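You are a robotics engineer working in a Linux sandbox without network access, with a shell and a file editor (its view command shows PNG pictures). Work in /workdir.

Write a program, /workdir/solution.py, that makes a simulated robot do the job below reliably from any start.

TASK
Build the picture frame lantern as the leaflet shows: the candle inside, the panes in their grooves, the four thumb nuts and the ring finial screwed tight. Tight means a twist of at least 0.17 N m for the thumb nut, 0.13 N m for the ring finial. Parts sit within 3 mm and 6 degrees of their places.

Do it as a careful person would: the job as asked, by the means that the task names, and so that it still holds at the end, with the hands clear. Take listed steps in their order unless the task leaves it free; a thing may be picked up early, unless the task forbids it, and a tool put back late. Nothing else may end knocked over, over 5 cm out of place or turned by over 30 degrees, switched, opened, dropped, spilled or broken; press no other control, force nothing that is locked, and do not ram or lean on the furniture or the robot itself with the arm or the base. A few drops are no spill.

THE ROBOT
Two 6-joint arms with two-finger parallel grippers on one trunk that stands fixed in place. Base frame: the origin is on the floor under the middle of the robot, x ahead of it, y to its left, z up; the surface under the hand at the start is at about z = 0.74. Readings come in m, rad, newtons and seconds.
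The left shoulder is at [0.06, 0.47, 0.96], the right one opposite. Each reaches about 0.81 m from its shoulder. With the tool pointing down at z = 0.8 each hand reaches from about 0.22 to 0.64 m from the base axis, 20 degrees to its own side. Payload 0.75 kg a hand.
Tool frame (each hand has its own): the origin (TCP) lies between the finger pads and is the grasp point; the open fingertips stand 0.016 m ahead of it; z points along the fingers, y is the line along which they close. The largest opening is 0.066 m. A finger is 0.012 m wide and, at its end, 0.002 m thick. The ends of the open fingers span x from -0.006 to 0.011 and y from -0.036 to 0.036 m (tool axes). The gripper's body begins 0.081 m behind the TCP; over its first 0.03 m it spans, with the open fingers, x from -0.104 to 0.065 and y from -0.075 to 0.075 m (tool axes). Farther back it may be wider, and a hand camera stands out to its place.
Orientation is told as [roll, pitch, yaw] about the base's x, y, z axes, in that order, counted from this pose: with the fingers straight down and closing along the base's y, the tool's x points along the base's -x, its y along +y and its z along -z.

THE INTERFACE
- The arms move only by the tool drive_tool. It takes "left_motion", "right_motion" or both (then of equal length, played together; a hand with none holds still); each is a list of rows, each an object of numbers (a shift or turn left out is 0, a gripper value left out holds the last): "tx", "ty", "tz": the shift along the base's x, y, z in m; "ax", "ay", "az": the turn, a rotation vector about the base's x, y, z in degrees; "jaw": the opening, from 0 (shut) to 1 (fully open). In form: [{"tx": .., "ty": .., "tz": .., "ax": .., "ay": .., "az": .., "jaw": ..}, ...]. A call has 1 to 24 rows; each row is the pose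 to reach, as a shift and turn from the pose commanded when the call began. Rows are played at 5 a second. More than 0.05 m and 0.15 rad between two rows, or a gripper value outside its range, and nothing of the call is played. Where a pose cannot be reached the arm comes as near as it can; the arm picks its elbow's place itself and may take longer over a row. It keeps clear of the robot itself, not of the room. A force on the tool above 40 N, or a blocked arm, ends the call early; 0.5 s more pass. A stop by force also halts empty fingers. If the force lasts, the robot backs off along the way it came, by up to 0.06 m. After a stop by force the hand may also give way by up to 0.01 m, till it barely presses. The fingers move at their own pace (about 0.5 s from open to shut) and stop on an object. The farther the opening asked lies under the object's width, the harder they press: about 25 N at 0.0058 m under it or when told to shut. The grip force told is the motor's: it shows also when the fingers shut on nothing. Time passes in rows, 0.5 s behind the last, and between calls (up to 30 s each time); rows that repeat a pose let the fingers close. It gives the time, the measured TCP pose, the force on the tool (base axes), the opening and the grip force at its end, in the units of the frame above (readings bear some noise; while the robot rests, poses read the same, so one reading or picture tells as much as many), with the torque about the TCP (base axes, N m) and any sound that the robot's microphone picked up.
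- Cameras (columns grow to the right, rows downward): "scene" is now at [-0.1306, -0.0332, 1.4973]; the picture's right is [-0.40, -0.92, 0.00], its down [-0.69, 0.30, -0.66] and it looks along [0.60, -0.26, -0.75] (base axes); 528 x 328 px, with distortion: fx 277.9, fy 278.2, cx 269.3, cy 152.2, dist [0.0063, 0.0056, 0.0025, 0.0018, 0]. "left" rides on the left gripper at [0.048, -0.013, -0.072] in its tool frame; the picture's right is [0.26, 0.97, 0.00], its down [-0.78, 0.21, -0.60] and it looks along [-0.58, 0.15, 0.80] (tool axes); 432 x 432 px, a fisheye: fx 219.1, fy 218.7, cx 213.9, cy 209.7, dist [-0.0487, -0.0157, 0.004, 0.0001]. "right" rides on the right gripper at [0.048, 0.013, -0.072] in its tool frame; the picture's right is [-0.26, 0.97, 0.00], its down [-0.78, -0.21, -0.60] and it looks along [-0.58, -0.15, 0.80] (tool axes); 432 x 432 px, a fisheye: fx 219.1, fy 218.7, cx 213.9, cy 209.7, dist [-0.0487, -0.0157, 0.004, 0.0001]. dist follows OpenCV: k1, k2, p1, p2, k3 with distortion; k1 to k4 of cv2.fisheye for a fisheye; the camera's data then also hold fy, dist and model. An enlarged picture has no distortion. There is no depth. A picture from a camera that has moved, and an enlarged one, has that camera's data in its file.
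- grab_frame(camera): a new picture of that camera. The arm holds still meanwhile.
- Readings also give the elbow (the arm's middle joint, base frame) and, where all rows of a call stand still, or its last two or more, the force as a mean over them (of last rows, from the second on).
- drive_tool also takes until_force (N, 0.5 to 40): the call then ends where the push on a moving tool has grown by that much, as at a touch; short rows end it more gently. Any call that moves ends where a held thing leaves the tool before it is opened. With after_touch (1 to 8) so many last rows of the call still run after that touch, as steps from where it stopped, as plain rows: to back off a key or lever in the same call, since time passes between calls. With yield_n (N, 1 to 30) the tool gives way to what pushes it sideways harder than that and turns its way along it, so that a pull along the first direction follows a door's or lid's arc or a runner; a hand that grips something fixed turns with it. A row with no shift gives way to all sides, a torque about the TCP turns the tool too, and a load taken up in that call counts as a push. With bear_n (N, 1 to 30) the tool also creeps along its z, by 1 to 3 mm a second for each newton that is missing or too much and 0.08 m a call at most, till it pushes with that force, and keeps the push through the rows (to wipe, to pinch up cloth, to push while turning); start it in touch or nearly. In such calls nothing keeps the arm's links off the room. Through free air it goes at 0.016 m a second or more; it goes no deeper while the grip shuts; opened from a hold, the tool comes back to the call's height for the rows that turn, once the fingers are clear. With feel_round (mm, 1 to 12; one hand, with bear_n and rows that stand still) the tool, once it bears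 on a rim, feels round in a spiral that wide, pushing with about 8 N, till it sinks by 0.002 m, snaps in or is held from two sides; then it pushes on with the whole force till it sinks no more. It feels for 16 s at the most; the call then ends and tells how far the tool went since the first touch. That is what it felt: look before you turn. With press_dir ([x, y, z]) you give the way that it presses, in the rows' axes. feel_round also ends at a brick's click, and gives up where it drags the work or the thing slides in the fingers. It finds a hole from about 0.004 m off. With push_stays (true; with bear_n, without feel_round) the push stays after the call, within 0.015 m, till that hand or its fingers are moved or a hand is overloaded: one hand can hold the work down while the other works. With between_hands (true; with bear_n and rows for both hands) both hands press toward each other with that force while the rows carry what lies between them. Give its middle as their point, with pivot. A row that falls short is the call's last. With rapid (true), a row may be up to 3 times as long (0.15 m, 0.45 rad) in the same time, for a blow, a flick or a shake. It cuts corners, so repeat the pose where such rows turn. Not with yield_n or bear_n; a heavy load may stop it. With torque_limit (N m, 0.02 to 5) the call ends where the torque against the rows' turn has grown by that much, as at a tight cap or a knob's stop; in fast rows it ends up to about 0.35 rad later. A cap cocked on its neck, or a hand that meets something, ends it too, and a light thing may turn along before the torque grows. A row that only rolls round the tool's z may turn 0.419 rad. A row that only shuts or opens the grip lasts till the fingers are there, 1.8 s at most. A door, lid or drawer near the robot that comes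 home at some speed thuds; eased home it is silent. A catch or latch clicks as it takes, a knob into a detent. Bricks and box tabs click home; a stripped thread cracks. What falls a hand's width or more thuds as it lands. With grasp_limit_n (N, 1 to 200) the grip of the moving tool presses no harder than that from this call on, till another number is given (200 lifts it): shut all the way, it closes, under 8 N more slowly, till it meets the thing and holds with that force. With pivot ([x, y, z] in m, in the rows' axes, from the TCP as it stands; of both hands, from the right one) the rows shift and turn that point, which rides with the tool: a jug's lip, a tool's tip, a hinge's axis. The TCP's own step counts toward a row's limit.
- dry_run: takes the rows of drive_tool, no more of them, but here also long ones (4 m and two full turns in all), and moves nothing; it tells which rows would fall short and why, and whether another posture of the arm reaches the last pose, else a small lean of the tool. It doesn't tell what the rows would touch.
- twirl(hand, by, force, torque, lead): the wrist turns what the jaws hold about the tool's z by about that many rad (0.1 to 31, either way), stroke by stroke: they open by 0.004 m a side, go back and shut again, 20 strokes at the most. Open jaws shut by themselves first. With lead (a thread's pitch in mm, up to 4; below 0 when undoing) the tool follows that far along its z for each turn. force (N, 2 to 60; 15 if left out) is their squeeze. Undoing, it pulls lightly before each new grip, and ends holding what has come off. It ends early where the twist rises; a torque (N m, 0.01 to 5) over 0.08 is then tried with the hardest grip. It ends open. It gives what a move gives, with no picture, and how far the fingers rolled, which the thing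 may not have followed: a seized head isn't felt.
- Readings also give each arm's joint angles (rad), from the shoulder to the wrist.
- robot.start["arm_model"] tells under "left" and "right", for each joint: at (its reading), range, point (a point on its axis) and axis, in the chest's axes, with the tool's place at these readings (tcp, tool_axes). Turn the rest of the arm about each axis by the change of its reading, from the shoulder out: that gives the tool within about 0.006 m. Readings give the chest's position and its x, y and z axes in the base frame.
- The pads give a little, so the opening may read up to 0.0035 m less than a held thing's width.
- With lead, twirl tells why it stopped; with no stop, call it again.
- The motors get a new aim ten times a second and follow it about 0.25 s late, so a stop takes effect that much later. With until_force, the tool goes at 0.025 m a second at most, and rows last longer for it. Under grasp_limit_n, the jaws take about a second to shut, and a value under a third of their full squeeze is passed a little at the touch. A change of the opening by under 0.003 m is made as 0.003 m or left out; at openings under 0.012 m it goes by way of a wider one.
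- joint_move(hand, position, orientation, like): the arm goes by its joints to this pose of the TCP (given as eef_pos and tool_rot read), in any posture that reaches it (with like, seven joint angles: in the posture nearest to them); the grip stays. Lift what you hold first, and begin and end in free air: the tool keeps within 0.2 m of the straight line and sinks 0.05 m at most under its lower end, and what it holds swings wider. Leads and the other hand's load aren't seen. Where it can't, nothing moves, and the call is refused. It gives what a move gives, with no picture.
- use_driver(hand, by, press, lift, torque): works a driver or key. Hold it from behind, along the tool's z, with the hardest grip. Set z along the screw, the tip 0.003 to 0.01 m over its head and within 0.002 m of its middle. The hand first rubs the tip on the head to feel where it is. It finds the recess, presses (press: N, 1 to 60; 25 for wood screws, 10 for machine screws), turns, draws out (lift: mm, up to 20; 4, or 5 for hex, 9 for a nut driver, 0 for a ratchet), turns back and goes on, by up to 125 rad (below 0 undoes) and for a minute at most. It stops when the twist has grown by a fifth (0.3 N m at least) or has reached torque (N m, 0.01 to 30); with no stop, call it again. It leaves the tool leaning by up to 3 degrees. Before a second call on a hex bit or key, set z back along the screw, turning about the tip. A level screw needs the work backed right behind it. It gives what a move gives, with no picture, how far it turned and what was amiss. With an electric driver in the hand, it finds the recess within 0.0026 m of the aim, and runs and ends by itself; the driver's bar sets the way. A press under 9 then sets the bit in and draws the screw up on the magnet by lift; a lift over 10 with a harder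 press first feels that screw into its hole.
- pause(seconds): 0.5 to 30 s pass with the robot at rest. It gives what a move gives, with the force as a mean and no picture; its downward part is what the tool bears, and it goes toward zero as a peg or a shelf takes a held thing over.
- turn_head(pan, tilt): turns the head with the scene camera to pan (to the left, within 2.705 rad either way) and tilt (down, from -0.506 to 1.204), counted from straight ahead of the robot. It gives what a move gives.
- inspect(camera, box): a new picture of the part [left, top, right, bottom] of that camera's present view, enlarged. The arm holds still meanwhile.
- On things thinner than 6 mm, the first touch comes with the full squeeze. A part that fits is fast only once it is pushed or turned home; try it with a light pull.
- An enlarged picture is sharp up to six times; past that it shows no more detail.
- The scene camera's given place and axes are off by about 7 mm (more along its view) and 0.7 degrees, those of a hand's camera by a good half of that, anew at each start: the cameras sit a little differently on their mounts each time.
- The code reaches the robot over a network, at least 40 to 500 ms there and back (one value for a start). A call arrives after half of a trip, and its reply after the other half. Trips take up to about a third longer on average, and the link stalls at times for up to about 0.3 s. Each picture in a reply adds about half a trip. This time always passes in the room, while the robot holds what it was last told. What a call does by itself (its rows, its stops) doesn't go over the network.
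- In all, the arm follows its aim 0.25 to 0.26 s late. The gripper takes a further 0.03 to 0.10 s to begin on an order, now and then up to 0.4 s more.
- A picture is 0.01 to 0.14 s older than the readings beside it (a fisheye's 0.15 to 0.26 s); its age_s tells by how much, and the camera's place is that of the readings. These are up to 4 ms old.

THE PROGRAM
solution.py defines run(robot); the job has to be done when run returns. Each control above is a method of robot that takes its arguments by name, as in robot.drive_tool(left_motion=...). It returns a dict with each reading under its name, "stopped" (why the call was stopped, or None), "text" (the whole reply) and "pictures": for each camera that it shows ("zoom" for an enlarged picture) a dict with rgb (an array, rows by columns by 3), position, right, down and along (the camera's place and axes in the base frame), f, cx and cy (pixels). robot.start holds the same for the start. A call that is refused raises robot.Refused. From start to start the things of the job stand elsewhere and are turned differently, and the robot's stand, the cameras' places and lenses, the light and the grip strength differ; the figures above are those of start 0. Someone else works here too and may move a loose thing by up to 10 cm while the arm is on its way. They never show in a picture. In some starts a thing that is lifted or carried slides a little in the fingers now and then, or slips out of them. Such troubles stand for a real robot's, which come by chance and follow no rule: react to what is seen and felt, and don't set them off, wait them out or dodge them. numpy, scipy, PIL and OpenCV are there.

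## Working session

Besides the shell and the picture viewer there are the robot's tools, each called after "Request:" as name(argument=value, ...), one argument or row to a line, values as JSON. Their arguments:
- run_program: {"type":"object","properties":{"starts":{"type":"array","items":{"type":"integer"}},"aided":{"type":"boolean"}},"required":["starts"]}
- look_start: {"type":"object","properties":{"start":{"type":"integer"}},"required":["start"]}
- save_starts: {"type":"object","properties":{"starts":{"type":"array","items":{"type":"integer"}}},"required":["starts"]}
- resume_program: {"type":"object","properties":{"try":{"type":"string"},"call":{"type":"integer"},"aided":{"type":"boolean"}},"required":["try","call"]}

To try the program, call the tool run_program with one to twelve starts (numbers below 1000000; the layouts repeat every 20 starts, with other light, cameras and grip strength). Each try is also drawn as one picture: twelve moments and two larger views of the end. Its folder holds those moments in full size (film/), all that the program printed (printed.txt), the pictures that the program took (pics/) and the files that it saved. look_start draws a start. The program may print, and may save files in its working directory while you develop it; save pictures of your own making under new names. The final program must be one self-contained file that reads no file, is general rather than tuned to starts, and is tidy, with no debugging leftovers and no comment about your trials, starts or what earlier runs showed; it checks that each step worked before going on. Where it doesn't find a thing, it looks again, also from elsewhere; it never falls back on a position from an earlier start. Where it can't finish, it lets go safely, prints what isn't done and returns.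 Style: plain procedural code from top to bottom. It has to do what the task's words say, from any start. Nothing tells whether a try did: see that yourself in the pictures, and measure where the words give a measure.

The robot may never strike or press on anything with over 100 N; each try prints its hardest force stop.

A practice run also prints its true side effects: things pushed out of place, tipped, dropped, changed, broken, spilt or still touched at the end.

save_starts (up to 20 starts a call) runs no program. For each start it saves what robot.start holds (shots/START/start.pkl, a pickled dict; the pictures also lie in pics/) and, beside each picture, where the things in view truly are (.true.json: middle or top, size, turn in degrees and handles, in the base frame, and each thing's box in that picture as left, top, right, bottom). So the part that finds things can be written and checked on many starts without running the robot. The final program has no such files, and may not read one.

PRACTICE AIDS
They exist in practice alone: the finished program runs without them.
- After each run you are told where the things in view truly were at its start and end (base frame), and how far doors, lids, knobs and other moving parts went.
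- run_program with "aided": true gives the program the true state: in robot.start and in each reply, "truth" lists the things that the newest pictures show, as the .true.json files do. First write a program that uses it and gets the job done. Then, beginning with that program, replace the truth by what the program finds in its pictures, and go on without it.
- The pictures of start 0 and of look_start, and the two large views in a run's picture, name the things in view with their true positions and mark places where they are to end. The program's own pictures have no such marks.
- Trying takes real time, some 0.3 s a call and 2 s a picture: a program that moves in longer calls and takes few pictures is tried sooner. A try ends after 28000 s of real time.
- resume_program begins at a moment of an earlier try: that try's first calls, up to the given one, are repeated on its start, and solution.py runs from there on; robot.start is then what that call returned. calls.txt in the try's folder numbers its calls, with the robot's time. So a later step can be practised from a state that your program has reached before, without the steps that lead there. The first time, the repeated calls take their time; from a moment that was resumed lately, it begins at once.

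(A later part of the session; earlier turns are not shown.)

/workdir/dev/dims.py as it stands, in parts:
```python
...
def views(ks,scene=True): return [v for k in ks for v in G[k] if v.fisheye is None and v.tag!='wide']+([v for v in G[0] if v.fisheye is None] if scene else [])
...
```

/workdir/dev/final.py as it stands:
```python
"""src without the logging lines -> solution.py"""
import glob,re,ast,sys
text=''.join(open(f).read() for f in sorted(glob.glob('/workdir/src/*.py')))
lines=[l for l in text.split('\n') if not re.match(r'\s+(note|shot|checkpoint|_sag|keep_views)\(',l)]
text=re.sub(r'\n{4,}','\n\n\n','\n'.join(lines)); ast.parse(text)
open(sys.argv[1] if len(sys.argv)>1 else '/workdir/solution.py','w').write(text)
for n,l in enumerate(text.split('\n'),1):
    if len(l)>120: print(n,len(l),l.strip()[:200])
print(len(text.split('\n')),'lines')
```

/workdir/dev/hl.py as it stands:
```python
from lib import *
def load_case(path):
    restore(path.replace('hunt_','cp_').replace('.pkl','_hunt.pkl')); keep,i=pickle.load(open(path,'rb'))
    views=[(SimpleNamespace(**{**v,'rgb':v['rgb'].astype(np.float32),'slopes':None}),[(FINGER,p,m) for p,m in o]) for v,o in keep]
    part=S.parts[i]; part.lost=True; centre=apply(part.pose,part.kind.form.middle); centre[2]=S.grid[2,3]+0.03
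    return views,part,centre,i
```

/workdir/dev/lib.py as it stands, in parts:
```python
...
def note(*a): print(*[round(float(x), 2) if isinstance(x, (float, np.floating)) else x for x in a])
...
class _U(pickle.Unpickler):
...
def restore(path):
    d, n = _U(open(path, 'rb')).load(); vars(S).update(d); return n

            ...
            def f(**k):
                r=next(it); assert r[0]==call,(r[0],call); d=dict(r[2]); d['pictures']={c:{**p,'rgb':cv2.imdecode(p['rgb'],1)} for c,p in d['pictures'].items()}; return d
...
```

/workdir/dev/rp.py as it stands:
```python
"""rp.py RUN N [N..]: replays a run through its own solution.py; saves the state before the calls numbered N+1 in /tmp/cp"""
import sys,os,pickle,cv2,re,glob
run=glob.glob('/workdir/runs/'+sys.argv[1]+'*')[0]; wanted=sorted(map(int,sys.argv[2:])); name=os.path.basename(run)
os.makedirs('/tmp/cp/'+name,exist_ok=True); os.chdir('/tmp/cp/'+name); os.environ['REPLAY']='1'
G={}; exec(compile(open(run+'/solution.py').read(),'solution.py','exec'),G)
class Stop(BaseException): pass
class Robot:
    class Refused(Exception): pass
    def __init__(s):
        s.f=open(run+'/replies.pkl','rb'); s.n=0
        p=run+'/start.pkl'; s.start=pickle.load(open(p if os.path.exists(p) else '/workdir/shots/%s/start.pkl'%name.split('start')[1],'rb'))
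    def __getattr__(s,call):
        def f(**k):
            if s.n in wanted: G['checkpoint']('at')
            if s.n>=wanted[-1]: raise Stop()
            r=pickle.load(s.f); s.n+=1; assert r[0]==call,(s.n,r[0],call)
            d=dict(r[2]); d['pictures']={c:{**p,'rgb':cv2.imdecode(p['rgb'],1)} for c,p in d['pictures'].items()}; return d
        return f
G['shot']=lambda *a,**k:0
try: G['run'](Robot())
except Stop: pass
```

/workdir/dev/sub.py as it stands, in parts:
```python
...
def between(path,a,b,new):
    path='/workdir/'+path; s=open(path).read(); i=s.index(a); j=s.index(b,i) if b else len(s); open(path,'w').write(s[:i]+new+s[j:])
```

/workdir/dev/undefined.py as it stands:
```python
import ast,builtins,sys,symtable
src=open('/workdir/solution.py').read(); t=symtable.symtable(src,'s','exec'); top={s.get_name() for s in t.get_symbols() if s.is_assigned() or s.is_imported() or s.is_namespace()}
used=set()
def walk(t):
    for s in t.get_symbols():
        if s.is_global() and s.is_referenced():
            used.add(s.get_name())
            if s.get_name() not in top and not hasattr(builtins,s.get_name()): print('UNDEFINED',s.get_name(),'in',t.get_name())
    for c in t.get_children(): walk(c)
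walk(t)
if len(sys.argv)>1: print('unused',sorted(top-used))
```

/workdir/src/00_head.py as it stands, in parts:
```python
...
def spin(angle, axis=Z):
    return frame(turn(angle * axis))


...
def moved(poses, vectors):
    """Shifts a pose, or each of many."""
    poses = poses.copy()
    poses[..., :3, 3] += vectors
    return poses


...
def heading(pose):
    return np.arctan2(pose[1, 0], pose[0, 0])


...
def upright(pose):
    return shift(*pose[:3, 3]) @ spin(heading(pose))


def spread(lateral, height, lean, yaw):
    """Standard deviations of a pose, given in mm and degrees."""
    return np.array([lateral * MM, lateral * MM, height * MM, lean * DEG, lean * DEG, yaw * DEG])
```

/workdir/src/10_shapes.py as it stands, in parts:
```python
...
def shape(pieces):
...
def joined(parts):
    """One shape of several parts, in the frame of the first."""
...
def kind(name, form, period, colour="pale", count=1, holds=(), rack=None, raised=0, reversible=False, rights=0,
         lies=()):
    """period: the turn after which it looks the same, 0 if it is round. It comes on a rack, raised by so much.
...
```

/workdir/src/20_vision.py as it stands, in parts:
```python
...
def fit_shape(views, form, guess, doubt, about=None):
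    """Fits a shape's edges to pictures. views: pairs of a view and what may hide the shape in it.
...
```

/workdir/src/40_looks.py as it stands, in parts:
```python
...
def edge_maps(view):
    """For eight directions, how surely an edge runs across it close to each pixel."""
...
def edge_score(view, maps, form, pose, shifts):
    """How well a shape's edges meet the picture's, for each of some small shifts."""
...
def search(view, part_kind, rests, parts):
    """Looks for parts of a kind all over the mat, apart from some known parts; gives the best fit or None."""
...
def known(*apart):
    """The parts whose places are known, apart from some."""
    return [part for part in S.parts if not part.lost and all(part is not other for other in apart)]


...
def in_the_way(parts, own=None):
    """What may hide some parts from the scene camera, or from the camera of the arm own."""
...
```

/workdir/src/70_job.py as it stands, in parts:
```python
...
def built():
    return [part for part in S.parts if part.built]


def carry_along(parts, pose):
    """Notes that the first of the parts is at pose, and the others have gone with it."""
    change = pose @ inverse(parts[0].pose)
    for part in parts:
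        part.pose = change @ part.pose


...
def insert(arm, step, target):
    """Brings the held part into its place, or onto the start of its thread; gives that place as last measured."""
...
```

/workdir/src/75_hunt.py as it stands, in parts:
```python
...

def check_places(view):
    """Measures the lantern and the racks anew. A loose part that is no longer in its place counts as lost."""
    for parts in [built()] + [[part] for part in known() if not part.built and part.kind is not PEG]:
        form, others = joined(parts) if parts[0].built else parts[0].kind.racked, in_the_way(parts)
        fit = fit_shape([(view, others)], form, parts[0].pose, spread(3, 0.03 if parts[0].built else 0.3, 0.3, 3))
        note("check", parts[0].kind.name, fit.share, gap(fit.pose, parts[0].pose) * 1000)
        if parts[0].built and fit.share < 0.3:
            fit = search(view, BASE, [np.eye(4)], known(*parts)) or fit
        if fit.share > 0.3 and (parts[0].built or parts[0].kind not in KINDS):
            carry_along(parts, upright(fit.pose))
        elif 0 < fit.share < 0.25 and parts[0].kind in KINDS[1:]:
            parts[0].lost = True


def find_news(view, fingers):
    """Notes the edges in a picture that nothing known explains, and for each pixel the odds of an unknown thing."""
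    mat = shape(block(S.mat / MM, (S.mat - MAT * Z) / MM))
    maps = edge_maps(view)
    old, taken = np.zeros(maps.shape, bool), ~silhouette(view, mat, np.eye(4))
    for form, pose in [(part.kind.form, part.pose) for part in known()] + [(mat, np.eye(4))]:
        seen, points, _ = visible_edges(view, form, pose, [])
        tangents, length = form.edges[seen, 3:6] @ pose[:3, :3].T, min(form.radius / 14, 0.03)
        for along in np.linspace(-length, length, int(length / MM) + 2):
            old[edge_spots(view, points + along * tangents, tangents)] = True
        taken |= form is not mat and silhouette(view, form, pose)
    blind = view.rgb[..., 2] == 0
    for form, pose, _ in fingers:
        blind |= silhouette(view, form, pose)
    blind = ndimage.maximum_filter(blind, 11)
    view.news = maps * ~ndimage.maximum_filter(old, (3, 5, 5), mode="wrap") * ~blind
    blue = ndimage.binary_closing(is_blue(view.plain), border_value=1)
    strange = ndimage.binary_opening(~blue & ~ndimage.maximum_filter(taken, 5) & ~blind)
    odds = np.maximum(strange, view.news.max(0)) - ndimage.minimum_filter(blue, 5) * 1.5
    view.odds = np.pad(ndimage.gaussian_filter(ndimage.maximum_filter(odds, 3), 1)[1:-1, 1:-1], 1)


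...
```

```bash
cd /workdir; cat src/60_hand.py
```

```text
# ---------------------------------------------------------------- moving a hand

HOVER = 3.5 * MM  # the gap at which a part is lined up over its place
DROP = 10 * MM  # the length of a short descent
BERTH = 0.07  # how far from its middle a part is carried round the closed lantern
LIGHT_GRIP, FIRM_GRIP, HARDEST_GRIP = 6, 15, 200
RUN_UP = np.array([5, 8, 8, -10, 8, 10]) * 1e-3


def way_up(arm, tool, spacing=0.015):
    """The tool poses from tool up to where the hand and what it holds pass over everything."""
    low = apply(tool, 0.016 * Z)[2]
    if arm.held is not None:
        low = min(low, lowest(arm.held.kind.form, tool @ inverse(arm.grip)))
    return column(arm, tool, clear_height(arm.held) - low, spacing)


def joint_path(arm, poses, joints):
    path = []
    for pose in poses:
        joints = solve_joints(arm, pose, joints)
        if joints is None:
            raise Trouble("a pose is out of reach")
        path.append(joints)
    return path


def rise(arm):
    poses = way_up(arm, tool_pose(arm))
    if poses[-1][2, 3] - poses[0][2, 3] > 4 * MM:
        move(arm, joint_path(arm, poses[1:], arm.joints))


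def travel(arm, goal, jaw=None):
    """Goes up, over everything, and down to goal."""
    rise(arm)
    joints = reach(arm, goal)
    if joints is None:
        raise Trouble("a pose is out of reach")
    move(arm, joint_path(arm, way_up(arm, goal), joints)[::-1], jaw)


def safe_height(arm, tool):
    """How low the tool can safely carry its part at the place and in the turn of a pose."""
    height, ceiling = S.grid[2, 3], way_up(arm, shift(z=S.grid[2, 3] - tool[2, 3]) @ tool)[-1][2, 3]
    for _ in range(3):
        pose = drawn_in(arm, shift(z=height - tool[2, 3]) @ tool)
        shapes = hand_shapes(pose, arm.opening, 0.012) + [(arm.held.kind.bulk, pose @ inverse(arm.grip), 0.012)]
        room = min(clearance(apply(place, skin(form)), form, margin).min() for form, place, margin in shapes)
        height = min(height + max(0.016 - room, 0), ceiling)
    return height


def carry(arm, goal):
    """Takes the held part to goal, no higher than need be and round the lantern's open top, in case it falls."""
    start, end, centre = tool_pose(arm), reach(arm, goal), the(BASE).pose[:2, 3]
    if end is None:
        raise Trouble("a pose is out of reach")
    line = np.linspace(start[:2, 3], goal[:2, 3], 200) - centre
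    berth = min(BERTH * the(CROWN).built, *norm(line[[0, -1]]))
    line = centre + unit(line) * np.maximum(norm(line), berth)[:, None]
    length = np.r_[0, np.cumsum(norm(np.diff(line, axis=0)))]
    count = int(max(length[-1] / 0.015, abs(end - arm.joints).max() / 0.12)) + 2
    stations = np.array([tool_pose(arm, joints) for joints in np.linspace(arm.joints, end, count)])
    for axis in (0, 1):
        stations[:, axis, 3] = np.interp(np.linspace(0, length[-1], count), length, line[:, axis])
    chart(known(arm.held))
    heights = np.array([safe_height(arm, tool) for tool in stations])
    heights[[0, -1]] = np.maximum(heights[[0, -1]], [start[2, 3], goal[2, 3]])
    apart = abs(np.subtract.outer(*[np.linspace(0, length[-1], count)] * 2))
    heights = (heights - 2.5 * (apart - 0.016).clip(0)).max(1)
    stations[:, 2, 3] = np.minimum(np.maximum.accumulate(heights), np.maximum.accumulate(heights[::-1])[::-1])
    poses = (column(arm, start, stations[0, 2, 3] - start[2, 3])[1:] + [drawn_in(arm, tool) for tool in stations[1:-1]]
             + column(arm, goal, stations[-1, 2, 3] - goal[2, 3])[::-1])
    note("carry", arm.held.kind.name, np.array([lowest(arm.held.kind.form, pose @ inverse(arm.grip)) - S.grid[2, 3] for pose in stations[::2]]) * 1000)
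    move(arm, joint_path(arm, poses, arm.joints))
    check_hold(arm)


def withdraw(arm):
    rise(arm)
    park(arm)


def swoop(arm, goal, height):
    """Comes down on goal from a height above it, and gives the side from which each joint arrived.

    Small steps make the joints stick and jump. A brisk descent, with a run-up also for the joints that
    it hardly turns, lands in the same place each time.
    """
    poses = column(arm, goal, height, 5.5 * MM, SLANT * (arm.held is None))
    path = np.array(joint_path(arm, poses[::-1], arm.joints))
    total = path[-1] - path[0]
    ways = np.where(abs(total) < 0.25 * abs(RUN_UP) * height / DROP, np.sign(RUN_UP), np.sign(total))
    run_up = ways * np.maximum(abs(RUN_UP) - ways * total * min(DROP / height, 1), 0)
    path[:2] -= np.outer([1, 0.5], run_up)
    back = path[0] - arm.joints
    top = np.where(abs(back) < 1e-3, arm.aim, aim_for(arm, path[0], np.sign(back)))
    count = int(max(norm(gap(tool_pose(arm, top), tool_pose(arm, arm.aim)) / [0.015, 0.015, 0.015, 0.1, 0.1, 0.1]), 1))
    aims = [*np.linspace(arm.aim, top, count + 1)[1:], top, *(aim_for(arm, joints, ways) for joints in path)]
    for first in range(0, len(aims), 23):
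        if not drive(arm, aims[first:first + 23] + aims[first:first + 23][-1:]):
            raise Trouble(f"the {arm.name} arm was stopped on its way")
    return ways


def settle(arm, goal, tip, within, level, height=DROP):
    """Comes down on goal until a point in the tool's frame lands there, within so much sideways and level in height."""
    for attempt in range(4):
        learn_sag(arm, swoop(arm, goal, DROP if attempt else height))
        miss, ease = gap(goal @ shift(*tip), tool_pose(arm) @ shift(*tip)), 1 + attempt / 4
        note("settle", attempt, miss * 1000, arm.sag * 1000)
        if norm(miss[:2]) < within * ease and abs(miss[2]) < level * ease and norm(miss[3:]) < 0.02 * ease:
            return


def set_jaw(arm, opening, **options):
    drive(arm, [arm.aim] * 3, opening, **options)


def unload(arm):
    """Lets the arm stop pushing on what it touches."""
    drive(arm, [aim_for(arm, arm.joints)])


# ---------------------------------------------------------------- measuring parts

def sights(arm, parts, scene=True):
    """Close pictures of parts, from the arm's camera and the scene camera, with what hides them."""
    points = np.concatenate([apply(part.pose, part.kind.form.corners) for part in parts])
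    points = np.r_[points + 5 * MM, points - 5 * MM]
    views = [(close_up(arm, points), in_the_way(parts, arm))]
    return views + [(close_up(None, points), in_the_way(parts))] if scene else views


def refit(part, views, doubt, about=None):
    doubt = doubt * [1, 1, 1, 1, 1, 1 if part.kind.period else 1e-3]
    fit = fit_shape(views, part.kind.form, part.pose, doubt, about)
    note("fit", part.kind.name, fit.shares, gap(fit.pose, part.pose) * 1000)
    shot(part.kind.name, views, part.kind.form, fit.pose)
    return fit


def check_hold(arm):
    """Makes sure that the hand still holds its part."""
    if not -4.5 * MM < arm.opening - arm.width < 2.5 * MM or arm.opening < 0.7 * MM:
        lose_hold(arm)


def fit_in_hand(views, form, pose, pads):
    """Fits a held shape, which may have slid down between the pads and swung about them."""
    fit = fit_shape(views, form, pose, np.r_[0.4 * MM, 0.2 * MM, 0.3 * MM, np.array([0.4, 0.8, 0.4]) * DEG], pads)
    doubt, down = np.r_[2.5 * MM, 0.4 * MM, 3.3 * MM, np.array([1, 4, 1]) * DEG], unit(pads[2, :3] * [-1, 0, -1])
    slides = [pads @ shift(*down * slide * MM) @ spin(swing * DEG, Y) @ inverse(pads)
              for slide in np.arange(0, min(25, 1500 * form.radius), 8) for swing in (0, -10, 10)]
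    slid = max((fit_shape(views, form, slide @ pose, doubt, pads) for slide in slides),
               key=lambda slid: slid.share * min(slid.count / max(fit.count, 30), 1))
    return slid if slid.share * min(slid.count / max(fit.count, 30), 1) > fit.share + 0.04 and fit.count else fit


def measure_grip(arm):
    """Measures how the part sits in the hand."""
    check_hold(arm)
    look(arm)
    part, tool = arm.held, tool_pose(arm)
    for _ in range(3):
        before = part.pose = tool @ inverse(arm.grip)
        views = sights(arm, [part])
        fit = fit_in_hand(views, part.kind.form, before, tool @ shift(z=BITE))
        note("in hand", part.kind.name, fit.shares, fit.count, gap(fit.pose, before) * 1000)
        shot(part.kind.name, views, part.kind.form, fit.pose)
        if fit.count > 30 and fit.share < 0.25:
            raise Trouble(f"the {part.kind.name} sits askew in the hand")
        part.pose, arm.grip = fit.pose, inverse(fit.pose) @ tool
        if norm(gap(fit.pose, before)[:3]) < 4 * MM:
            return


# ---------------------------------------------------------------- taking and putting

def is_level(part):
    return tilt(part.pose) < 2.5 * DEG


def locate(arm, part):
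    """Measures a loose part from close by. From afar, a part that stands higher looks like one that stands farther."""
    views, fits, guess, level = sights(arm, [part]), [], part.pose, is_level(part)
    sight = part.pose[:3, 3] - S.scene.pose[:3, 3]
    doubt = spread(2.5, 1.0 if len(part.heights) > 1 else 0.3, 0.6, 3) if level else spread(1.5, 1.5, 1.5, 1.5)
    doubt[3] = 2.5 * DEG if part.kind is PANE else doubt[3]
    for height in part.heights if level else [guess[2, 3]]:
        part.pose = shift(*sight * (height - guess[2, 3]) / sight[2]) @ guess
        fits.append(refit(part, views, doubt, part.pose))
    fit = max(fits, key=lambda fit: fit.shares[0])
    if fit.shares[0] < 0.25 or fit.shares.max() < 0.35:
        part.lost = True
        raise Trouble(f"the {part.kind.name} is not where it was")
    part.pose = upright(fit.pose) if level else fit.pose


def scoop_up(arm, way, lying):
    """Lifts the edge of a pane on one finger, about its far edge, until the pane is in line with the fingers."""
    tool = tool_pose(arm)
    pads, swing = apply(tool, BITE * Z), gap(tool @ inverse(way.grip), lying)[3:]
    corners = apply(lying, PANE.bulk.corners)
    hinge = corners[np.argsort(norm(corners - pads))[-4:]].mean(0)
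    poses = [moved(tool, (turn(swing * share) - np.eye(3)) @ (pads - hinge)) for share in (0.25, 0.5, 0.75, 1)]
    move(arm, joint_path(arm, [drawn_in(arm, pose) for pose in poses], arm.joints), pace=0.3)


def take_askew(arm, part, way):
    """Takes a part that is not in line with the fingers: lightly, until it is off the ground and can swing in line."""
    lying = part.pose
    if part.kind is PANE:
        scoop_up(arm, way, lying)
    set_jaw(arm, 0, grasp_limit_n=LIGHT_GRIP)
    sunk = lowest(part.kind.bulk, lying) - lowest(part.kind.bulk, tool_pose(arm) @ inverse(way.grip))
    move(arm, joint_path(arm, column(arm, tool_pose(arm), max(sunk, 0) + 0.01)[1:], arm.joints), pace=0.4)


def pick(part, way):
    arm, form, pads = way.arm, part.kind.form, BITE * Z
    part.pose = upright(way.source) if is_level(part) else way.source
    above = max(highest(form, part.pose) - apply(part.pose @ way.tool, pads)[2], 0) + 0.02
    travel(arm, column(arm, part.pose @ way.tool, above, slanting=SLANT)[-1], way.opening)
    view = look(arm)
    if view.seen is not None:
        learn_from(arm, view.seen)
    locate(arm, part)
    goal, standing, level = part.pose @ way.tool, part.pose, is_level(part)
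    top = column(arm, goal, above, slanting=SLANT)[-1]
    if norm(gap(top @ shift(*pads), tool_pose(arm) @ shift(*pads))[:3]) > 3 * MM:
        move(arm, straight(arm, top))
    leeway = np.clip(0.12 * (apply(goal, pads)[2] - lowest(form, standing)), 0.9 * MM, 2 * MM)
    settle(arm, goal, pads, MM, leeway, above)
    if way.swings:
        take_askew(arm, part, way)
    set_jaw(arm, 0, grasp_limit_n=HARDEST_GRIP)
    arm.held, arm.grip, arm.width, arm.release = part, way.grip, way.place.width, way.release
    part.pose = tool_pose(arm) @ inverse(arm.grip)
    note("closed", part.kind.name, arm.opening * 1000, arm.squeeze)
    check_hold(arm)
    if level and not way.swings:
        look(arm)
        part.pose = standing
        part.pose = refit(part, sights(arm, [part], False), spread(1, 0.15, 0.6, 2)).pose
        arm.grip = inverse(part.pose) @ tool_pose(arm)
        note("grip", gap(inverse(arm.grip), inverse(way.grip)) * 1000)


def height_over(arm, target):
    return (tool_pose(arm) @ inverse(arm.grip))[2, 3] - target[2, 3]


def wiggle(arm, radius):
    """Circles a little while the held part leans lightly on a rim, so that it finds its way in."""
    pose, angles = shift(z=-5 * MM) @ tool_pose(arm), np.arange(20) * np.pi / 4
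    poses = [spin(angle)[:3, 0] * radius * (0.5 + 0.033 * angle) for angle in angles] + [np.zeros(3)] * 2
    aims = [solve_joints(arm, shift(*aside) @ pose, arm.joints) for aside in poses]
    drive(arm, [aim_for(arm, joints) for joints in [arm.joints, *aims] if joints is not None])
    note("wiggle", radius * 1000, arm.force)


def lower(arm, target):
    """Lowers the held part into its place and presses on it; tells whether the hand got there."""
    wiggled = False
    while height_over(arm, target) > 1.2 * MM:
        height = height_over(arm, target)
        goal = max(height - 0.035, 0.01) if height > 0.018 else -3 * MM
        follow(arm, straight(arm, shift(z=goal) @ target @ arm.grip), pace=0.4)
        note("lower", goal * 1000, gap(tool_pose(arm) @ inverse(arm.grip), target) * 1000, arm.force)
        check_hold(arm)
        if height_over(arm, target) > goal + 6 * MM:
            if wiggled:
                return False
            wiggle(arm, 4 * MM)
            wiggled = True
        elif goal < 0:
            break
    return True


def let_go(arm):
    unload(arm)
    arm.held = None
    set_jaw(arm, max(arm.release, arm.opening))
```

```bash
cd /workdir/dev; cat sub.py; python3 - <<'EOF'
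from sub import *
between('/workdir/src/75_hunt.py','def check_places(view):','def find_news(','''def find_pushed(view, form, pose, others):
    """The best fit of a square, upright shape that may have been pushed and turned on the mat."""
    maps, guesses = edge_maps(view), []
    shifts = np.array([[x, y, 0] for x in range(-55, 56) for y in range(-55, 56)]) * 2 * MM
    for yaw in np.arange(-44, 45, 2) * DEG:
        scores = edge_score(view, maps, form, pose @ spin(yaw), shifts)
        guesses.append((scores.max(), moved(pose @ spin(yaw), shifts[scores.argmax()])))
    return max((fit_shape([(view, others)], form, guess, spread(2, 0.03, 0.3, 2))
                for _, guess in sorted(guesses, key=lambda pair: -pair[0])[:8]), key=lambda fit: fit.share)


def check_places(view):
    """Measures the lantern and the racks anew. A loose part that is no longer in its place counts as lost."""
    for parts in [built()] + [[part] for part in known() if not part.built and part.kind is not PEG]:
        form, others = joined(parts) if parts[0].built else parts[0].kind.racked, in_the_way(parts)
        fit = fit_shape([(view, others)], form, parts[0].pose, spread(3, 0.03 if parts[0].built else 0.3, 0.3, 3))
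        note("check", parts[0].kind.name, fit.share, gap(fit.pose, parts[0].pose) * 1000)
        if parts[0].built and fit.share < 0.5:
            fit = max(fit, find_pushed(view, form, parts[0].pose, others), key=lambda fit: fit.share)
            note("pushed", fit.share, gap(fit.pose, parts[0].pose) * 1000)
        if parts[0].built and fit.share < 0.3:
            fit = search(view, BASE, [np.eye(4)], known(*parts)) or fit
        if fit.share > 0.3 and (parts[0].built or parts[0].kind not in KINDS):
            carry_along(parts, upright(fit.pose))
        elif 0 < fit.share < 0.25 and parts[0].kind in KINDS[1:]:
            parts[0].lost = True


''')
EOF
cat > t_push.py <<'EOF'
from hl import *
seen=set(); rng=np.random.default_rng(1)
for path in sorted(glob.glob('/workdir/runs/*/hunt_*.pkl')):
    try: views,part,centre,i=load_case(path)
    except Exception as e: continue
    key=(path.split('/')[3],len(built()))
    if key in seen: continue
    seen.add(key)
    view=views[0][0]
    if view.rgb.shape[1]<600: continue
    parts=built(); form=joined(parts); others=in_the_way(parts); true=parts[0].pose
    f0=fit_shape([(view,others)],form,true,spread(3,0.03,0.3,3))
    d=np.r_[rng.uniform(-0.07,0.07,2),0]; pose=moved(true@spin(rng.uniform(-25,25)*DEG),d)
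    t=time.time(); f1=fit_shape([(view,others)],form,pose,spread(3,0.03,0.3,3)); f=find_pushed(view,form,pose,others)
    print(key,'%.2f wrong %.2f found %.2f'%(f0.share,f1.share,f.share),gap(f.pose,f0.pose)*1000,'%.1fs'%(time.time()-t),flush=True)
EOF
timeout 550 python3 t_push.py
```

```text
def sub(path,a,b,count=1):
    path='/workdir/'+path; s=open(path).read(); assert a in s,(path,a); open(path,'w').write(s.replace(a,b,count))
def between(path,a,b,new):
    path='/workdir/'+path; s=open(path).read(); i=s.index(a); j=s.index(b,i) if b else len(s); open(path,'w').write(s[:i]+new+s[j:])Traceback (most recent call last):
  File "<stdin>", line 2, in <module>
  File "/workdir/dev/sub.py", line 4, in between
    path='/workdir/'+path; s=open(path).read(); i=s.index(a); j=s.index(b,i) if b else len(s); open(path,'w').write(s[:i]+new+s[j:])
                             ~~~~^^^^^^
FileNotFoundError: [Errno 2] No such file or directory: '/workdir//workdir/src/75_hunt.py'
Traceback (most recent call last):
  File "/workdir/dev/t_push.py", line 14, in <module>
    t=time.time(); f1=fit_shape([(view,others)],form,pose,spread(3,0.03,0.3,3)); f=find_pushed(view,form,pose,others)
                                                                                   ^^^^^^^^^^^
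NameError: name 'find_pushed' is not defined
```

```bash
cd /workdir/dev; python3 - <<'EOF'
from sub import *
between('src/75_hunt.py','def check_places(view):','def find_news(','''def find_pushed(view, form, pose, others):
    """The best fit of a square, upright shape that may have been pushed and turned on the mat."""
    maps, guesses = edge_maps(view), []
    shifts = np.array([[x, y, 0] for x in range(-55, 56) for y in range(-55, 56)]) * 2 * MM
    for yaw in np.arange(-44, 45, 2) * DEG:
        scores = edge_score(view, maps, form, pose @ spin(yaw), shifts)
        guesses.append((scores.max(), moved(pose @ spin(yaw), shifts[scores.argmax()])))
    return max((fit_shape([(view, others)], form, guess, spread(2, 0.03, 0.3, 2))
                for _, guess in sorted(guesses, key=lambda pair: -pair[0])[:8]), key=lambda fit: fit.share)


def check_places(view):
    """Measures the lantern and the racks anew. A loose part that is no longer in its place counts as lost."""
    for parts in [built()] + [[part] for part in known() if not part.built and part.kind is not PEG]:
        form, others = joined(parts) if parts[0].built else parts[0].kind.racked, in_the_way(parts)
        fit = fit_shape([(view, others)], form, parts[0].pose, spread(3, 0.03 if parts[0].built else 0.3, 0.3, 3))
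        note("check", parts[0].kind.name, fit.share, gap(fit.pose, parts[0].pose) * 1000)
        if parts[0].built and fit.share < 0.5:
            fit = max(fit, find_pushed(view, form, parts[0].pose, others), key=lambda fit: fit.share)
            note("pushed", fit.share, gap(fit.pose, parts[0].pose) * 1000)
        if parts[0].built and fit.share < 0.3:
            fit = search(view, BASE, [np.eye(4)], known(*parts)) or fit
        if fit.share > 0.3 and (parts[0].built or parts[0].kind not in KINDS):
            carry_along(parts, upright(fit.pose))
        elif 0 < fit.share < 0.25 and parts[0].kind in KINDS[1:]:
            parts[0].lost = True


''')
EOF
timeout 550 python3 t_push.py
```

```text
('034_start21', 4) 0.61 wrong 0.09 found 0.61 [ 0.    0.01  0.    0.06 -0.12  0.36] 4.5s
('034_start21', 8) 0.60 wrong 0.11 found 0.60 [ 0.01 -0.   -0.   -0.   -0.03  0.  ] 5.5s
('034_start22', 8) 0.57 wrong 0.15 found 0.57 [ 0.01  0.01 -0.    0.02 -0.01 -0.08] 5.6s
('034_start24', 1) 0.86 wrong 0.10 found 0.86 [-0.01  0.    0.   -0.19 -0.32 -0.15] 3.7s
('034_start24', 19) 0.50 wrong 0.11 found 0.51 [-0.03 -0.02 -0.   -0.29  0.16 -0.76] 9.3s
('034_start25', 13) 0.58 wrong 0.13 found 0.58 [-0.   -0.   -0.    0.15  0.09  0.28] 7.2s
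('034_start26', 8) 0.61 wrong 0.12 found 0.61 [ 0.   -0.   -0.   -0.03 -0.03  0.04] 5.9s
('034_start27', 8) 0.59 wrong 0.15 found 0.59 [-0.    0.01 -0.    0.09  0.01  0.16] 5.9s
('037_start40', 1) 0.80 wrong 0.07 found 0.80 [ 0.   -0.   -0.   -0.01  0.08 -0.07] 3.6s
('037_start41', 1) 0.80 wrong 0.10 found 0.80 [ 0.    0.   -0.   -0.    0.09 -0.04] 3.5s
('037_start42', 1) 0.82 wrong 0.09 found 0.83 [-0.01 -0.    0.   -0.07 -0.16  0.06] 3.6s
('037_start43', 1) 0.81 wrong 0.12 found 0.81 [ 0.   -0.   -0.   -0.02  0.06 -0.06] 3.6s
('037_start44', 1) 0.80 wrong 0.12 found 0.80 [-0.02  0.    0.   -0.18 -0.4  -0.17] 3.7s
('037_start45', 1) 0.82 wrong 0.11 found 0.82 [ 0.    0.    0.   -0.07  0.01 -0.16] 4.1s
('037_start46', 1) 0.67 wrong 0.12 found 0.67 [-0.01  0.    0.   -0.11 -0.19 -0.1 ] 3.9s
('037_start47', 1) 0.78 wrong 0.27 found 0.78 [-0.   -0.    0.   -0.07 -0.05 -0.11] 4.0s
('037_start48', 1) 0.80 wrong 0.06 found 0.80 [-0.   -0.   -0.   -0.01  0.05 -0.09] 3.9s
('037_start49', 1) 0.78 wrong 0.06 found 0.78 [-0.01  0.01  0.   -0.1  -0.28 -0.09] 3.8s
('037_start50', 1) 0.79 wrong 0.08 found 0.79 [ 0.    0.   -0.    0.01 -0.04 -0.04] 3.8s
('037_start51', 1) 0.79 wrong 0.09 found 0.80 [ 0.    0.   -0.    0.03  0.03  0.03] 3.4s
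('038_start52', 6) 0.65 wrong 0.10 found 0.65 [-0.   -0.   -0.   -0.09 -0.02 -0.14] 4.9s
('038_start53', 4) 0.71 wrong 0.11 found 0.71 [ 0.   -0.   -0.   -0.    0.04 -0.  ] 4.5s
('038_start54', 1) 0.86 wrong 0.15 found 0.86 [ 0.01 -0.01 -0.    0.17  0.66 -0.15] 3.6s
('038_start55', 14) 0.56 wrong 0.08 found 0.57 [ 0.02 -0.01 -0.    0.   -0.11 -0.26] 7.1s
('038_start55', 17) 0.61 wrong 0.08 found 0.61 [ 0.01 -0.01 -0.   -0.04 -0.07 -0.14] 7.8s
('038_start57', 13) 0.53 wrong 0.09 found 0.53 [-0.01 -0.01  0.   -0.1   0.02 -0.13] 6.9s
('038_start57', 16) 0.61 wrong 0.07 found 0.61 [-0.02 -0.01  0.   -0.08  0.09 -0.19] 7.4s
('039_start58', 3) 0.59 wrong 0.10 found 0.59 [-0.01 -0.    0.   -0.05 -0.11 -0.06] 4.2s
('039_start58', 4) 0.61 wrong 0.14 found 0.61 [ 0.    0.   -0.   -0.01 -0.    0.02] 4.2s
('039_start58', 5) 0.61 wrong 0.12 found 0.61 [ 0.    0.   -0.   -0.01  0.06 -0.09] 5.0s
('039_start58', 6) 0.60 wrong 0.12 found 0.60 [-0.01  0.    0.    0.11  0.01  0.18] 5.4s
('039_start58', 7) 0.58 wrong 0.09 found 0.58 [ 0.    0.   -0.    0.   -0.01 -0.05] 5.2s
('039_start58', 8) 0.56 wrong 0.14 found 0.57 [ 0.01 -0.   -0.   -0.   -0.02 -0.18] 5.6s
('039_start58', 9) 0.56 wrong 0.12 found 0.56 [-0.   -0.    0.   -0.02 -0.01  0.02] 5.6s
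('039_start59', 3) 0.65 wrong 0.13 found 0.66 [ 0.01  0.01 -0.    0.09  0.33 -0.17] 4.3s
('039_start59', 4) 0.68 wrong 0.19 found 0.68 [-0.    0.   -0.    0.07  0.22 -0.03] 4.3s
('039_start59', 5) 0.66 wrong 0.10 found 0.66 [ 0.    0.    0.   -0.02 -0.03  0.08] 4.8s
('039_start59', 6) 0.68 wrong 0.12 found 0.68 [-0.    0.    0.   -0.04 -0.03 -0.19] 5.0s
('039_start59', 7) 0.68 wrong 0.09 found 0.68 [ 0.    0.   -0.    0.03  0.03  0.05] 4.9s
('039_start59', 8) 0.67 wrong 0.18 found 0.68 [ 0.01 -0.02 -0.   -0.05 -0.06 -0.28] 5.2s
('039_start59', 9) 0.64 wrong 0.11 found 0.64 [-0.   -0.01 -0.   -0.12  0.05 -0.33] 5.5s
('039_start59', 10) 0.65 wrong 0.23 found 0.65 [ 0.01 -0.   -0.    0.03 -0.04  0.07] 5.8s
('040_start61', 13) 0.59 wrong 0.09 found 0.59 [-0.02 -0.02  0.   -0.1   0.07 -0.27] 6.3s
('040_start63', 1) 0.86 wrong 0.10 found 0.86 [-0.   -0.    0.   -0.   -0.   -0.07] 3.2s
('040_start63', 14) 0.58 wrong 0.07 found 0.58 [ 0.01  0.01 -0.    0.18 -0.05  0.44] 6.6s
('040_start64', 6) 0.61 wrong 0.09 found 0.62 [-0.   -0.   -0.   -0.01  0.06 -0.03] 5.4s
('040_start64', 12) 0.34 wrong 0.12 found 0.34 [ 0.02 -0.   -0.    0.03  0.03 -0.02] 6.7s
('040_start66', 2) 0.68 wrong 0.10 found 0.68 [-0.   -0.01  0.   -0.07  0.02 -0.25] 3.6s
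('041_start61', 15) 0.20 wrong 0.19 found 0.60 [  -0.09    9.95    0.     -4.31   -1.32 -196.7 ] 7.0s
```

```bash
cd /workdir; ls runs | tail -15; ls runs/040_start60 | grep -v '^cp_' | head -20; for r in runs/038_start5[2-7] runs/040_start6* runs/041_start6*; do python3 - "$r" <<'EOF'
import sys,glob
sys.path.insert(0,'/workdir/dev')
from lib import *
r=sys.argv[1]; out=[]
for tag in ('step1','step12','step13','step14','step15','step16','step19'):
    f=glob.glob(f'{r}/cp_*_{tag}.pkl')
    if f:
        restore(f[0]); p=the(BASE).pose; out.append('%s(%.0f %.0f %.1f)'%(tag[4:],p[0,3]*1000,p[1,3]*1000,heading(p)/DEG))
print(r[5:],*out)
EOF
done
```

```text
038_start57
039_start58
039_start59
040_start60
040_start61
040_start62
040_start63
040_start64
040_start65
040_start66
040_start67
041_start61
041_start63
042_start61
043_start61
calls.txt
film.png
log.txt
printed.txt
sag.pkl
shots
solution.py
start.pkl
038_start52 1(439 -164 1.4) 12(439 -164 1.1) 13(439 -164 0.6) 14(438 -168 -1.1) 15(438 -166 -1.5) 16(437 -166 -1.6) 19(437 -166 -1.5)
038_start53 1(441 -160 0.3)
038_start54 1(437 -164 -0.2)
038_start55 1(424 -176 88.5) 12(426 -176 88.8) 13(421 -171 89.3) 14(427 -165 87.5) 15(424 -169 86.8) 16(427 -172 88.4) 19(427 -172 88.5)
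038_start56 1(427 -158 91.2) 12(427 -158 91.3) 13(427 -156 91.6) 14(427 -157 90.6) 15(426 -164 88.6) 16(426 -165 88.3) 19(427 -165 88.3)
038_start57 1(439 -179 -0.1) 12(439 -179 -0.1) 13(435 -174 -3.6) 14(435 -181 -5.2) 15(432 -178 -5.8) 16(428 -172 -10.4) 19(427 -173 -10.7)
040_start60 1(436 -157 1.1) 12(437 -157 1.2) 13(439 -157 -0.0) 14(439 -160 -0.3) 15(436 -159 -0.7) 16(434 -160 -1.3) 19(434 -160 -1.3)
040_start61 1(442 -167 0.0) 12(442 -167 0.2)
040_start62 1(437 -162 0.8) 12(438 -161 0.7) 13(439 -161 -2.4) 14(439 -169 -2.7) 15(436 -166 -2.6) 16(435 -166 -3.3) 19(436 -167 -3.5)
040_start63 1(446 -172 0.6) 12(447 -172 0.8) 13(447 -172 -1.6) 14(443 -180 -6.8) 15(441 -176 -7.3) 16(440 -177 -8.3) 19(440 -177 -8.3)
040_start64 1(431 -157 1.6) 12(434 -156 2.4) 13(436 -157 1.0) 14(436 -160 0.9) 15(434 -159 0.3) 16(432 -159 -0.4) 19(433 -159 -0.3)
040_start65 1(426 -159 0.3) 12(427 -158 0.5) 13(427 -158 0.5) 14(427 -164 -0.7) 15(423 -161 -0.6) 16(423 -161 -1.0) 19(423 -161 -1.0)
040_start66 1(432 -160 0.3)
040_start67 1(431 -173 0.4) 12(432 -172 0.2) 13(433 -173 -0.4) 14(434 -177 -1.0) 15(425 -175 -2.2) 16(425 -174 -2.3) 19(425 -174 -2.2)
041_start61 1(441 -168 0.0) 12(442 -169 0.4) 13(446 -169 -2.8) 14(443 -178 -6.2)
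041_start63 1(446 -173 0.8) 12(446 -172 1.2) 13(447 -174 -0.7) 14(447 -178 -1.4) 15(443 -177 -1.1) 16(443 -180 -3.9) 19(444 -181 -3.9)
```

```bash
cd /workdir; python3 dev/final.py && python3 dev/undefined.py u; grep -n "note\|shot\|checkpoint\|pickle\|open(" solution.py | head; df -h . | tail -1
```

```text
2343 lines
unused ['run']
/dev/vda        252G   19G   64G  23% /
```

```bash
cd /workdir; cat src/30_arm.py
```

```text
# ---------------------------------------------------------------- arms

JOINTS = [0, 1, 3, 4, 5, 6]
OPEN = 0.066
LINK, HAND = 0.303, 0.2  # the length of the upper arm and of the forearm, and from the wrist to the TCP
CRANK = 0.195  # how far the upper arm leans at the shoulder's zero
FINGERS_DOWN = frame(np.diag([-1.0, 1.0, -1.0]))
SLACK = np.array([5.5, 11.5, 7.0, 2.5, 1.5, 5.0]) * 1e-3  # how far friction lets each joint trail its aim
SOFTNESS = np.array([0, 38, 30, 95, 30, 0]) * 1e-3  # how far the hand's weight bends each joint, for each m of lever
ENCODER_NOISE = 0.5e-3
CALIBRATION_DOUBT = np.r_[[0.04] * 6, [4 * MM] * 3, [0.008] * 3, [0.02] * 3, [0.01] * 3]


def make_arm(name, start):
    model, chest = start["arm_model"][name], np.array(start["chest position"])
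    left, _, right = np.linalg.svd(np.array(model["tool_axes"]).T)
    arm = SimpleNamespace(
        name=name, at=np.array(model["at"])[JOINTS], limits=np.array(model["range"])[JOINTS],
        pivots=np.array(model["point"])[JOINTS] + chest, axes=unit(np.array(model["axis"])[JOINTS]),
        end=frame(left @ right, np.array(model["tcp"]) + chest),
        calibration=np.zeros(18), sightings=[], correction=np.zeros(6), sag=np.zeros(6),
        drags=[0.05], held=None, grip=None, width=0, release=0, lens=make_view(start["pictures"][name]))
    read_arm(arm, start)
    arm.aim = arm.joints.copy()
    arm.mount = inverse(forward(arm, arm.joints)[0]) @ arm.lens.told
    return arm


def read_arm(arm, reply):
    told = frame(Rotation.from_euler("xyz", reply[arm.name + "_tool_rot"]).as_matrix(), reply[arm.name + "_eef_pos"])
    arm.joints = np.array(reply[arm.name + "_joint angles"])[JOINTS]
    pose, slope = forward(arm, arm.joints)
    scale = np.array([5, 5, 5, 1, 1, 1.0])
    slope, miss = slope * scale[:, None], gap(told @ FINGERS_DOWN, pose) * scale
    arm.joints += np.linalg.solve(slope.T @ slope + np.eye(6), slope.T @ miss)
    arm.opening, arm.squeeze = reply[arm.name + "_grip_width"], reply[arm.name + "_finger_force"]
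    arm.force, arm.torque = np.array(reply[arm.name + "_ft_force"]), np.array(reply[arm.name + "_moment"])


def forward(arm, joints):
    """The tool's pose at these joint angles, and its slope with respect to them."""
    rotations = turn(arm.axes * (joints - arm.at)[:, None])
    pose, pivots, axes = np.eye(4), [], []
    for rotation, pivot, axis in zip(rotations, arm.pivots, arm.axes):
        pivots.append(apply(pose, pivot))
        axes.append(pose[:3, :3] @ axis)
        pose = pose @ frame(rotation, pivot - rotation @ pivot)
    pose = pose @ arm.end
    return pose, np.c_[np.cross(axes, pose[:3, 3] - pivots), axes].T


def stand(arm):
    return nudge(np.eye(4), arm.calibration[12:])


def zeros(arm):
    return arm.calibration[:6] + arm.correction


def tool_pose(arm, joints=None):
    """Where the tool truly is."""
    return stand(arm) @ forward(arm, (arm.joints if joints is None else joints) + zeros(arm))[0]


def camera_mount(arm):
    return nudge(arm.mount, arm.calibration[6:12])


def solve_joints(arm, goal, joints):
    """The joint readings at which the tool is truly at goal, or None."""
    goal, joints = inverse(stand(arm)) @ goal, joints + zeros(arm)
    for _ in range(40):
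        pose, slope = forward(arm, joints)
        miss = gap(goal, pose)
        if norm(miss) < 1e-6:
            joints = joints - zeros(arm)
            inside = (joints > arm.limits[:, 0] + 0.05) & (joints < arm.limits[:, 1] - 0.05)
            return joints if inside.all() and joints[2] > 0.3 else None
        step = np.linalg.solve(slope.T @ slope + 1e-6 * np.eye(6), slope.T @ miss)
        joints = joints + step * min(1, 0.4 / abs(step).max())
    return None


def camera_slopes(arm, joints):
    """The camera's pose and its slopes with respect to the joints and to the calibration."""
    tool, by_joints = forward(arm, joints + arm.calibration[:6])
    camera = stand(arm) @ tool @ camera_mount(arm)
    by_joints[:3] += np.cross(by_joints[3:].T, apply(tool, camera_mount(arm)[:3, 3]) - tool[:3, 3]).T
    by_stand = np.eye(6)
    by_stand[:3, 3:] = np.cross(np.eye(3), camera[:3, 3]).T
    return camera, by_joints, np.c_[by_joints, np.kron(np.eye(2), tool[:3, :3]), by_stand]


def calibrate(arm):
    """Fits the joints' zeros, the camera's mount and the arm's stand to all camera poses seen so far."""
    for _ in range(3):
        total = np.diag(CALIBRATION_DOUBT ** -2)
        pull = -total @ arm.calibration
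        for joints, seen in arm.sightings:
            camera, by_joints, slope = camera_slopes(arm, joints)
            weight = np.linalg.inv(np.linalg.inv(seen.certainty) + by_joints @ by_joints.T * ENCODER_NOISE ** 2)
            miss = gap(seen.pose, camera)
            weight /= 1 + miss @ weight @ miss / 30
            total += slope.T @ weight @ slope
            pull += slope.T @ weight @ miss
        arm.calibration += np.linalg.solve(total, pull)


def command(name, **arguments):
    reply = getattr(S.robot, name)(**arguments)
    for arm in S.arms:
        if arm.name + "_eef_pos" in reply:
            read_arm(arm, reply)
            if arm.held is not None:
                arm.held.pose = tool_pose(arm) @ inverse(arm.grip)
    return reply


def play(arm, aims, jaw, **options):
    """Plays joint aims as the rows of one call; tells whether all of them were played."""
    start = forward(arm, arm.aim)[0]
    rows = []
    for aim in aims:
        step = gap(forward(arm, aim)[0], start)
        rows.append(dict(zip(("tx", "ty", "tz", "ax", "ay", "az"), map(float, np.r_[step[:3], step[3:] / DEG]))))
        if jaw is not None:
            rows[-1]["jaw"] = float(np.clip(jaw / OPEN, 0, 1))
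    reply = command("drive_tool", **{arm.name + "_motion": rows}, **options)
    done = not reply["stopped"] and "out of reach" not in reply["text"]
    arm.aim = aims[-1].copy() if done else arm.joints.copy()
    if arm.held is not None and "left the tool" in (reply["stopped"] or ""):
        lose_hold(arm)
    return done


def lose_hold(arm):
    part, arm.held = arm.held, None
    part.lost = True
    raise Trouble(f"the {part.kind.name} is not in the hand")


def drive(arm, aims, jaw=None, **options):
    """Plays joint aims, with rows between those that lie far apart; tells whether all of them were played."""
    rows = [arm.aim]
    for aim in aims:
        step, change = gap(forward(arm, aim)[0], forward(arm, rows[-1])[0]), abs(aim - rows[-1])
        angle = change[5] / 0.41 if change[:5].max() < 1e-9 else max(norm(step[3:]), change.max() / 3) / 0.14
        rows += list(np.linspace(rows[-1], aim, int(max(norm(step[:3]) / 0.045, angle)) + 2)[1:])
    return all(play(arm, rows[first:first + 24], jaw, **options) for first in range(1, len(rows), 24))


def take_over(arm):
    """Rows count from the commanded pose. A move to a stated pose, the present one, makes that known."""
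    pose, arm.aim = forward(arm, arm.joints)[0], arm.joints.copy()
    orientation = Rotation.from_matrix((pose @ FINGERS_DOWN)[:3, :3]).as_euler("xyz")
    command("joint_move", hand=arm.name, position=pose[:3, 3].tolist(), orientation=orientation.tolist(),
            like=np.insert(arm.joints, 2, 0).tolist())


def postures(arm, tools):
    """Rough joint angles, with the elbow up, for many tool poses, and how far the wrist is from the shoulder."""
    tools, side = inverse(stand(arm)) @ tools, arm.axes[0, 2]
    wrists = tools[:, :3, 3] - HAND * tools[:, :3, 2] - arm.pivots[1]
    stretch, bearing = norm(wrists), np.arctan2(wrists[:, 1], wrists[:, 0])
    slope, bend = np.arccos(wrists[:, 2] / stretch), np.arccos((stretch / (2 * LINK)).clip(0, 1))
    cos, sin = np.cos(bearing)[:, None], np.sin(bearing)[:, None]
    ahead, across, up = cos * tools[:, 0] + sin * tools[:, 1], cos * tools[:, 1] - sin * tools[:, 0], tools[:, 2]
    cos, sin = np.cos(slope + bend)[:, None], np.sin(slope + bend)[:, None]
    below, along = cos * ahead - sin * up, sin * ahead + cos * up
    joints = np.c_[side * bearing, slope - bend - CRANK, 2 * bend + CRANK, side * np.arctan2(across[:, 2], below[:, 2]),
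                   np.arccos(along[:, 2].clip(-1, 1)), side * np.arctan2(along[:, 1], -along[:, 0])]
    return joints - zeros(arm), stretch


def reach(arm, goal):
    """The joint readings for a tool pose in the arm's usual posture, or None."""
    return solve_joints(arm, goal, postures(arm, goal[None])[0][0])


def straight(arm, goal):
    """The joint path on which the tool goes straight to goal."""
    path = [arm.joints]
    start = tool_pose(arm, path[0])
    step = gap(goal, start)
    count = int(max(norm(step[:3]) / 0.01, norm(step[3:]) / 0.1)) + 1
    for number in range(1, count + 1):
        path.append(solve_joints(arm, nudge(start, step * number / count), path[-1]))
        if path[-1] is None:
            raise Trouble("a pose is out of reach")
    return path[1:]


def aim_for(arm, joints, ways=0):
    """The aim that brings the joints to these angles against gravity, and against friction if they come these ways."""
    pose, slope = forward(arm, joints)
    levers = slope[2] + np.cross(slope[3:].T, -0.1 * pose[:3, 2])[:, 2]
    return joints + arm.sag + SOFTNESS * levers + SLACK * ways


def follow(arm, path, jaw=None, pace=1.0, **options):
    """Moves along a joint path, easing out. Each joint is led by what its friction holds it back."""
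    corners = np.array([arm.joints, *path])
    fine = np.concatenate([np.linspace(a, b, int(abs(b - a).max() / 0.05) + 1, endpoint=False)
                           for a, b in zip(corners, corners[1:])] + [corners[-1:]])
    poses = [forward(arm, joints)[0] for joints in fine]
    steps = np.array([gap(b, a) for a, b in zip(poses, poses[1:])])
    time = np.r_[0, np.cumsum(np.maximum(norm(steps[:, :3]) / 0.03 / pace, norm(steps[:, 3:]) / 0.1) + 1e-9)]
    ticks = time[-1] * (1 - np.linspace(1, 0, int(1.4 * time[-1]) + 3) ** 1.4)
    rows = np.array([np.interp(ticks, time, column) for column in fine.T]).T
    aims, lead, ways = [], arm.aim - corners[0], np.zeros(6)
    for before, joints in zip(rows, rows[1:]):
        ways = np.where(abs(joints - before) > 2e-4, np.sign(joints - before), ways)
        aims.append(np.where(ways == 0, joints + lead, aim_for(arm, joints, ways)))
    return drive(arm, aims + aims[-1:] * 2, jaw, **options)


def learn_sag(arm, ways):
    """Learns where the joints rest about their aim, after a free move in these directions."""
    surprise = abs(ways) * (arm.aim - aim_for(arm, arm.joints, ways))
    arm.sag += surprise - np.clip(0.4 * surprise, -4e-3, 4e-3)
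    _sag(arm, ways)


def move(arm, path, jaw=None, pace=1.0):
    """Follows a path through free air."""
    before = ([arm.joints] + list(path))[-2]
    if not follow(arm, path, jaw, pace):
        raise Trouble(f"the {arm.name} arm was stopped on its way")
    learn_sag(arm, np.sign(path[-1] - before) * (abs(path[-1] - before) > 0.004))
```

```bash
cd /workdir; head -c 300 solution.py; tail -5 solution.py; grep -c find_pushed solution.py
```

```text
"""Builds the picture frame lantern.

The cutting mat's printed grid is the reference for all measuring: it gives the true pose of a
camera from one picture, and with that each arm is calibrated. Parts are found and measured by
fitting their edges to pictures. Lengths are in m and poses are 4 x 4 ma    for arm in S.arms:
        try:
            free_hand(arm, LEAFLET[min(done, len(LEAFLET) - 1)])
        except troubles as trouble:
            print(f"The {arm.name} hand is not clear:", trouble)
2
```

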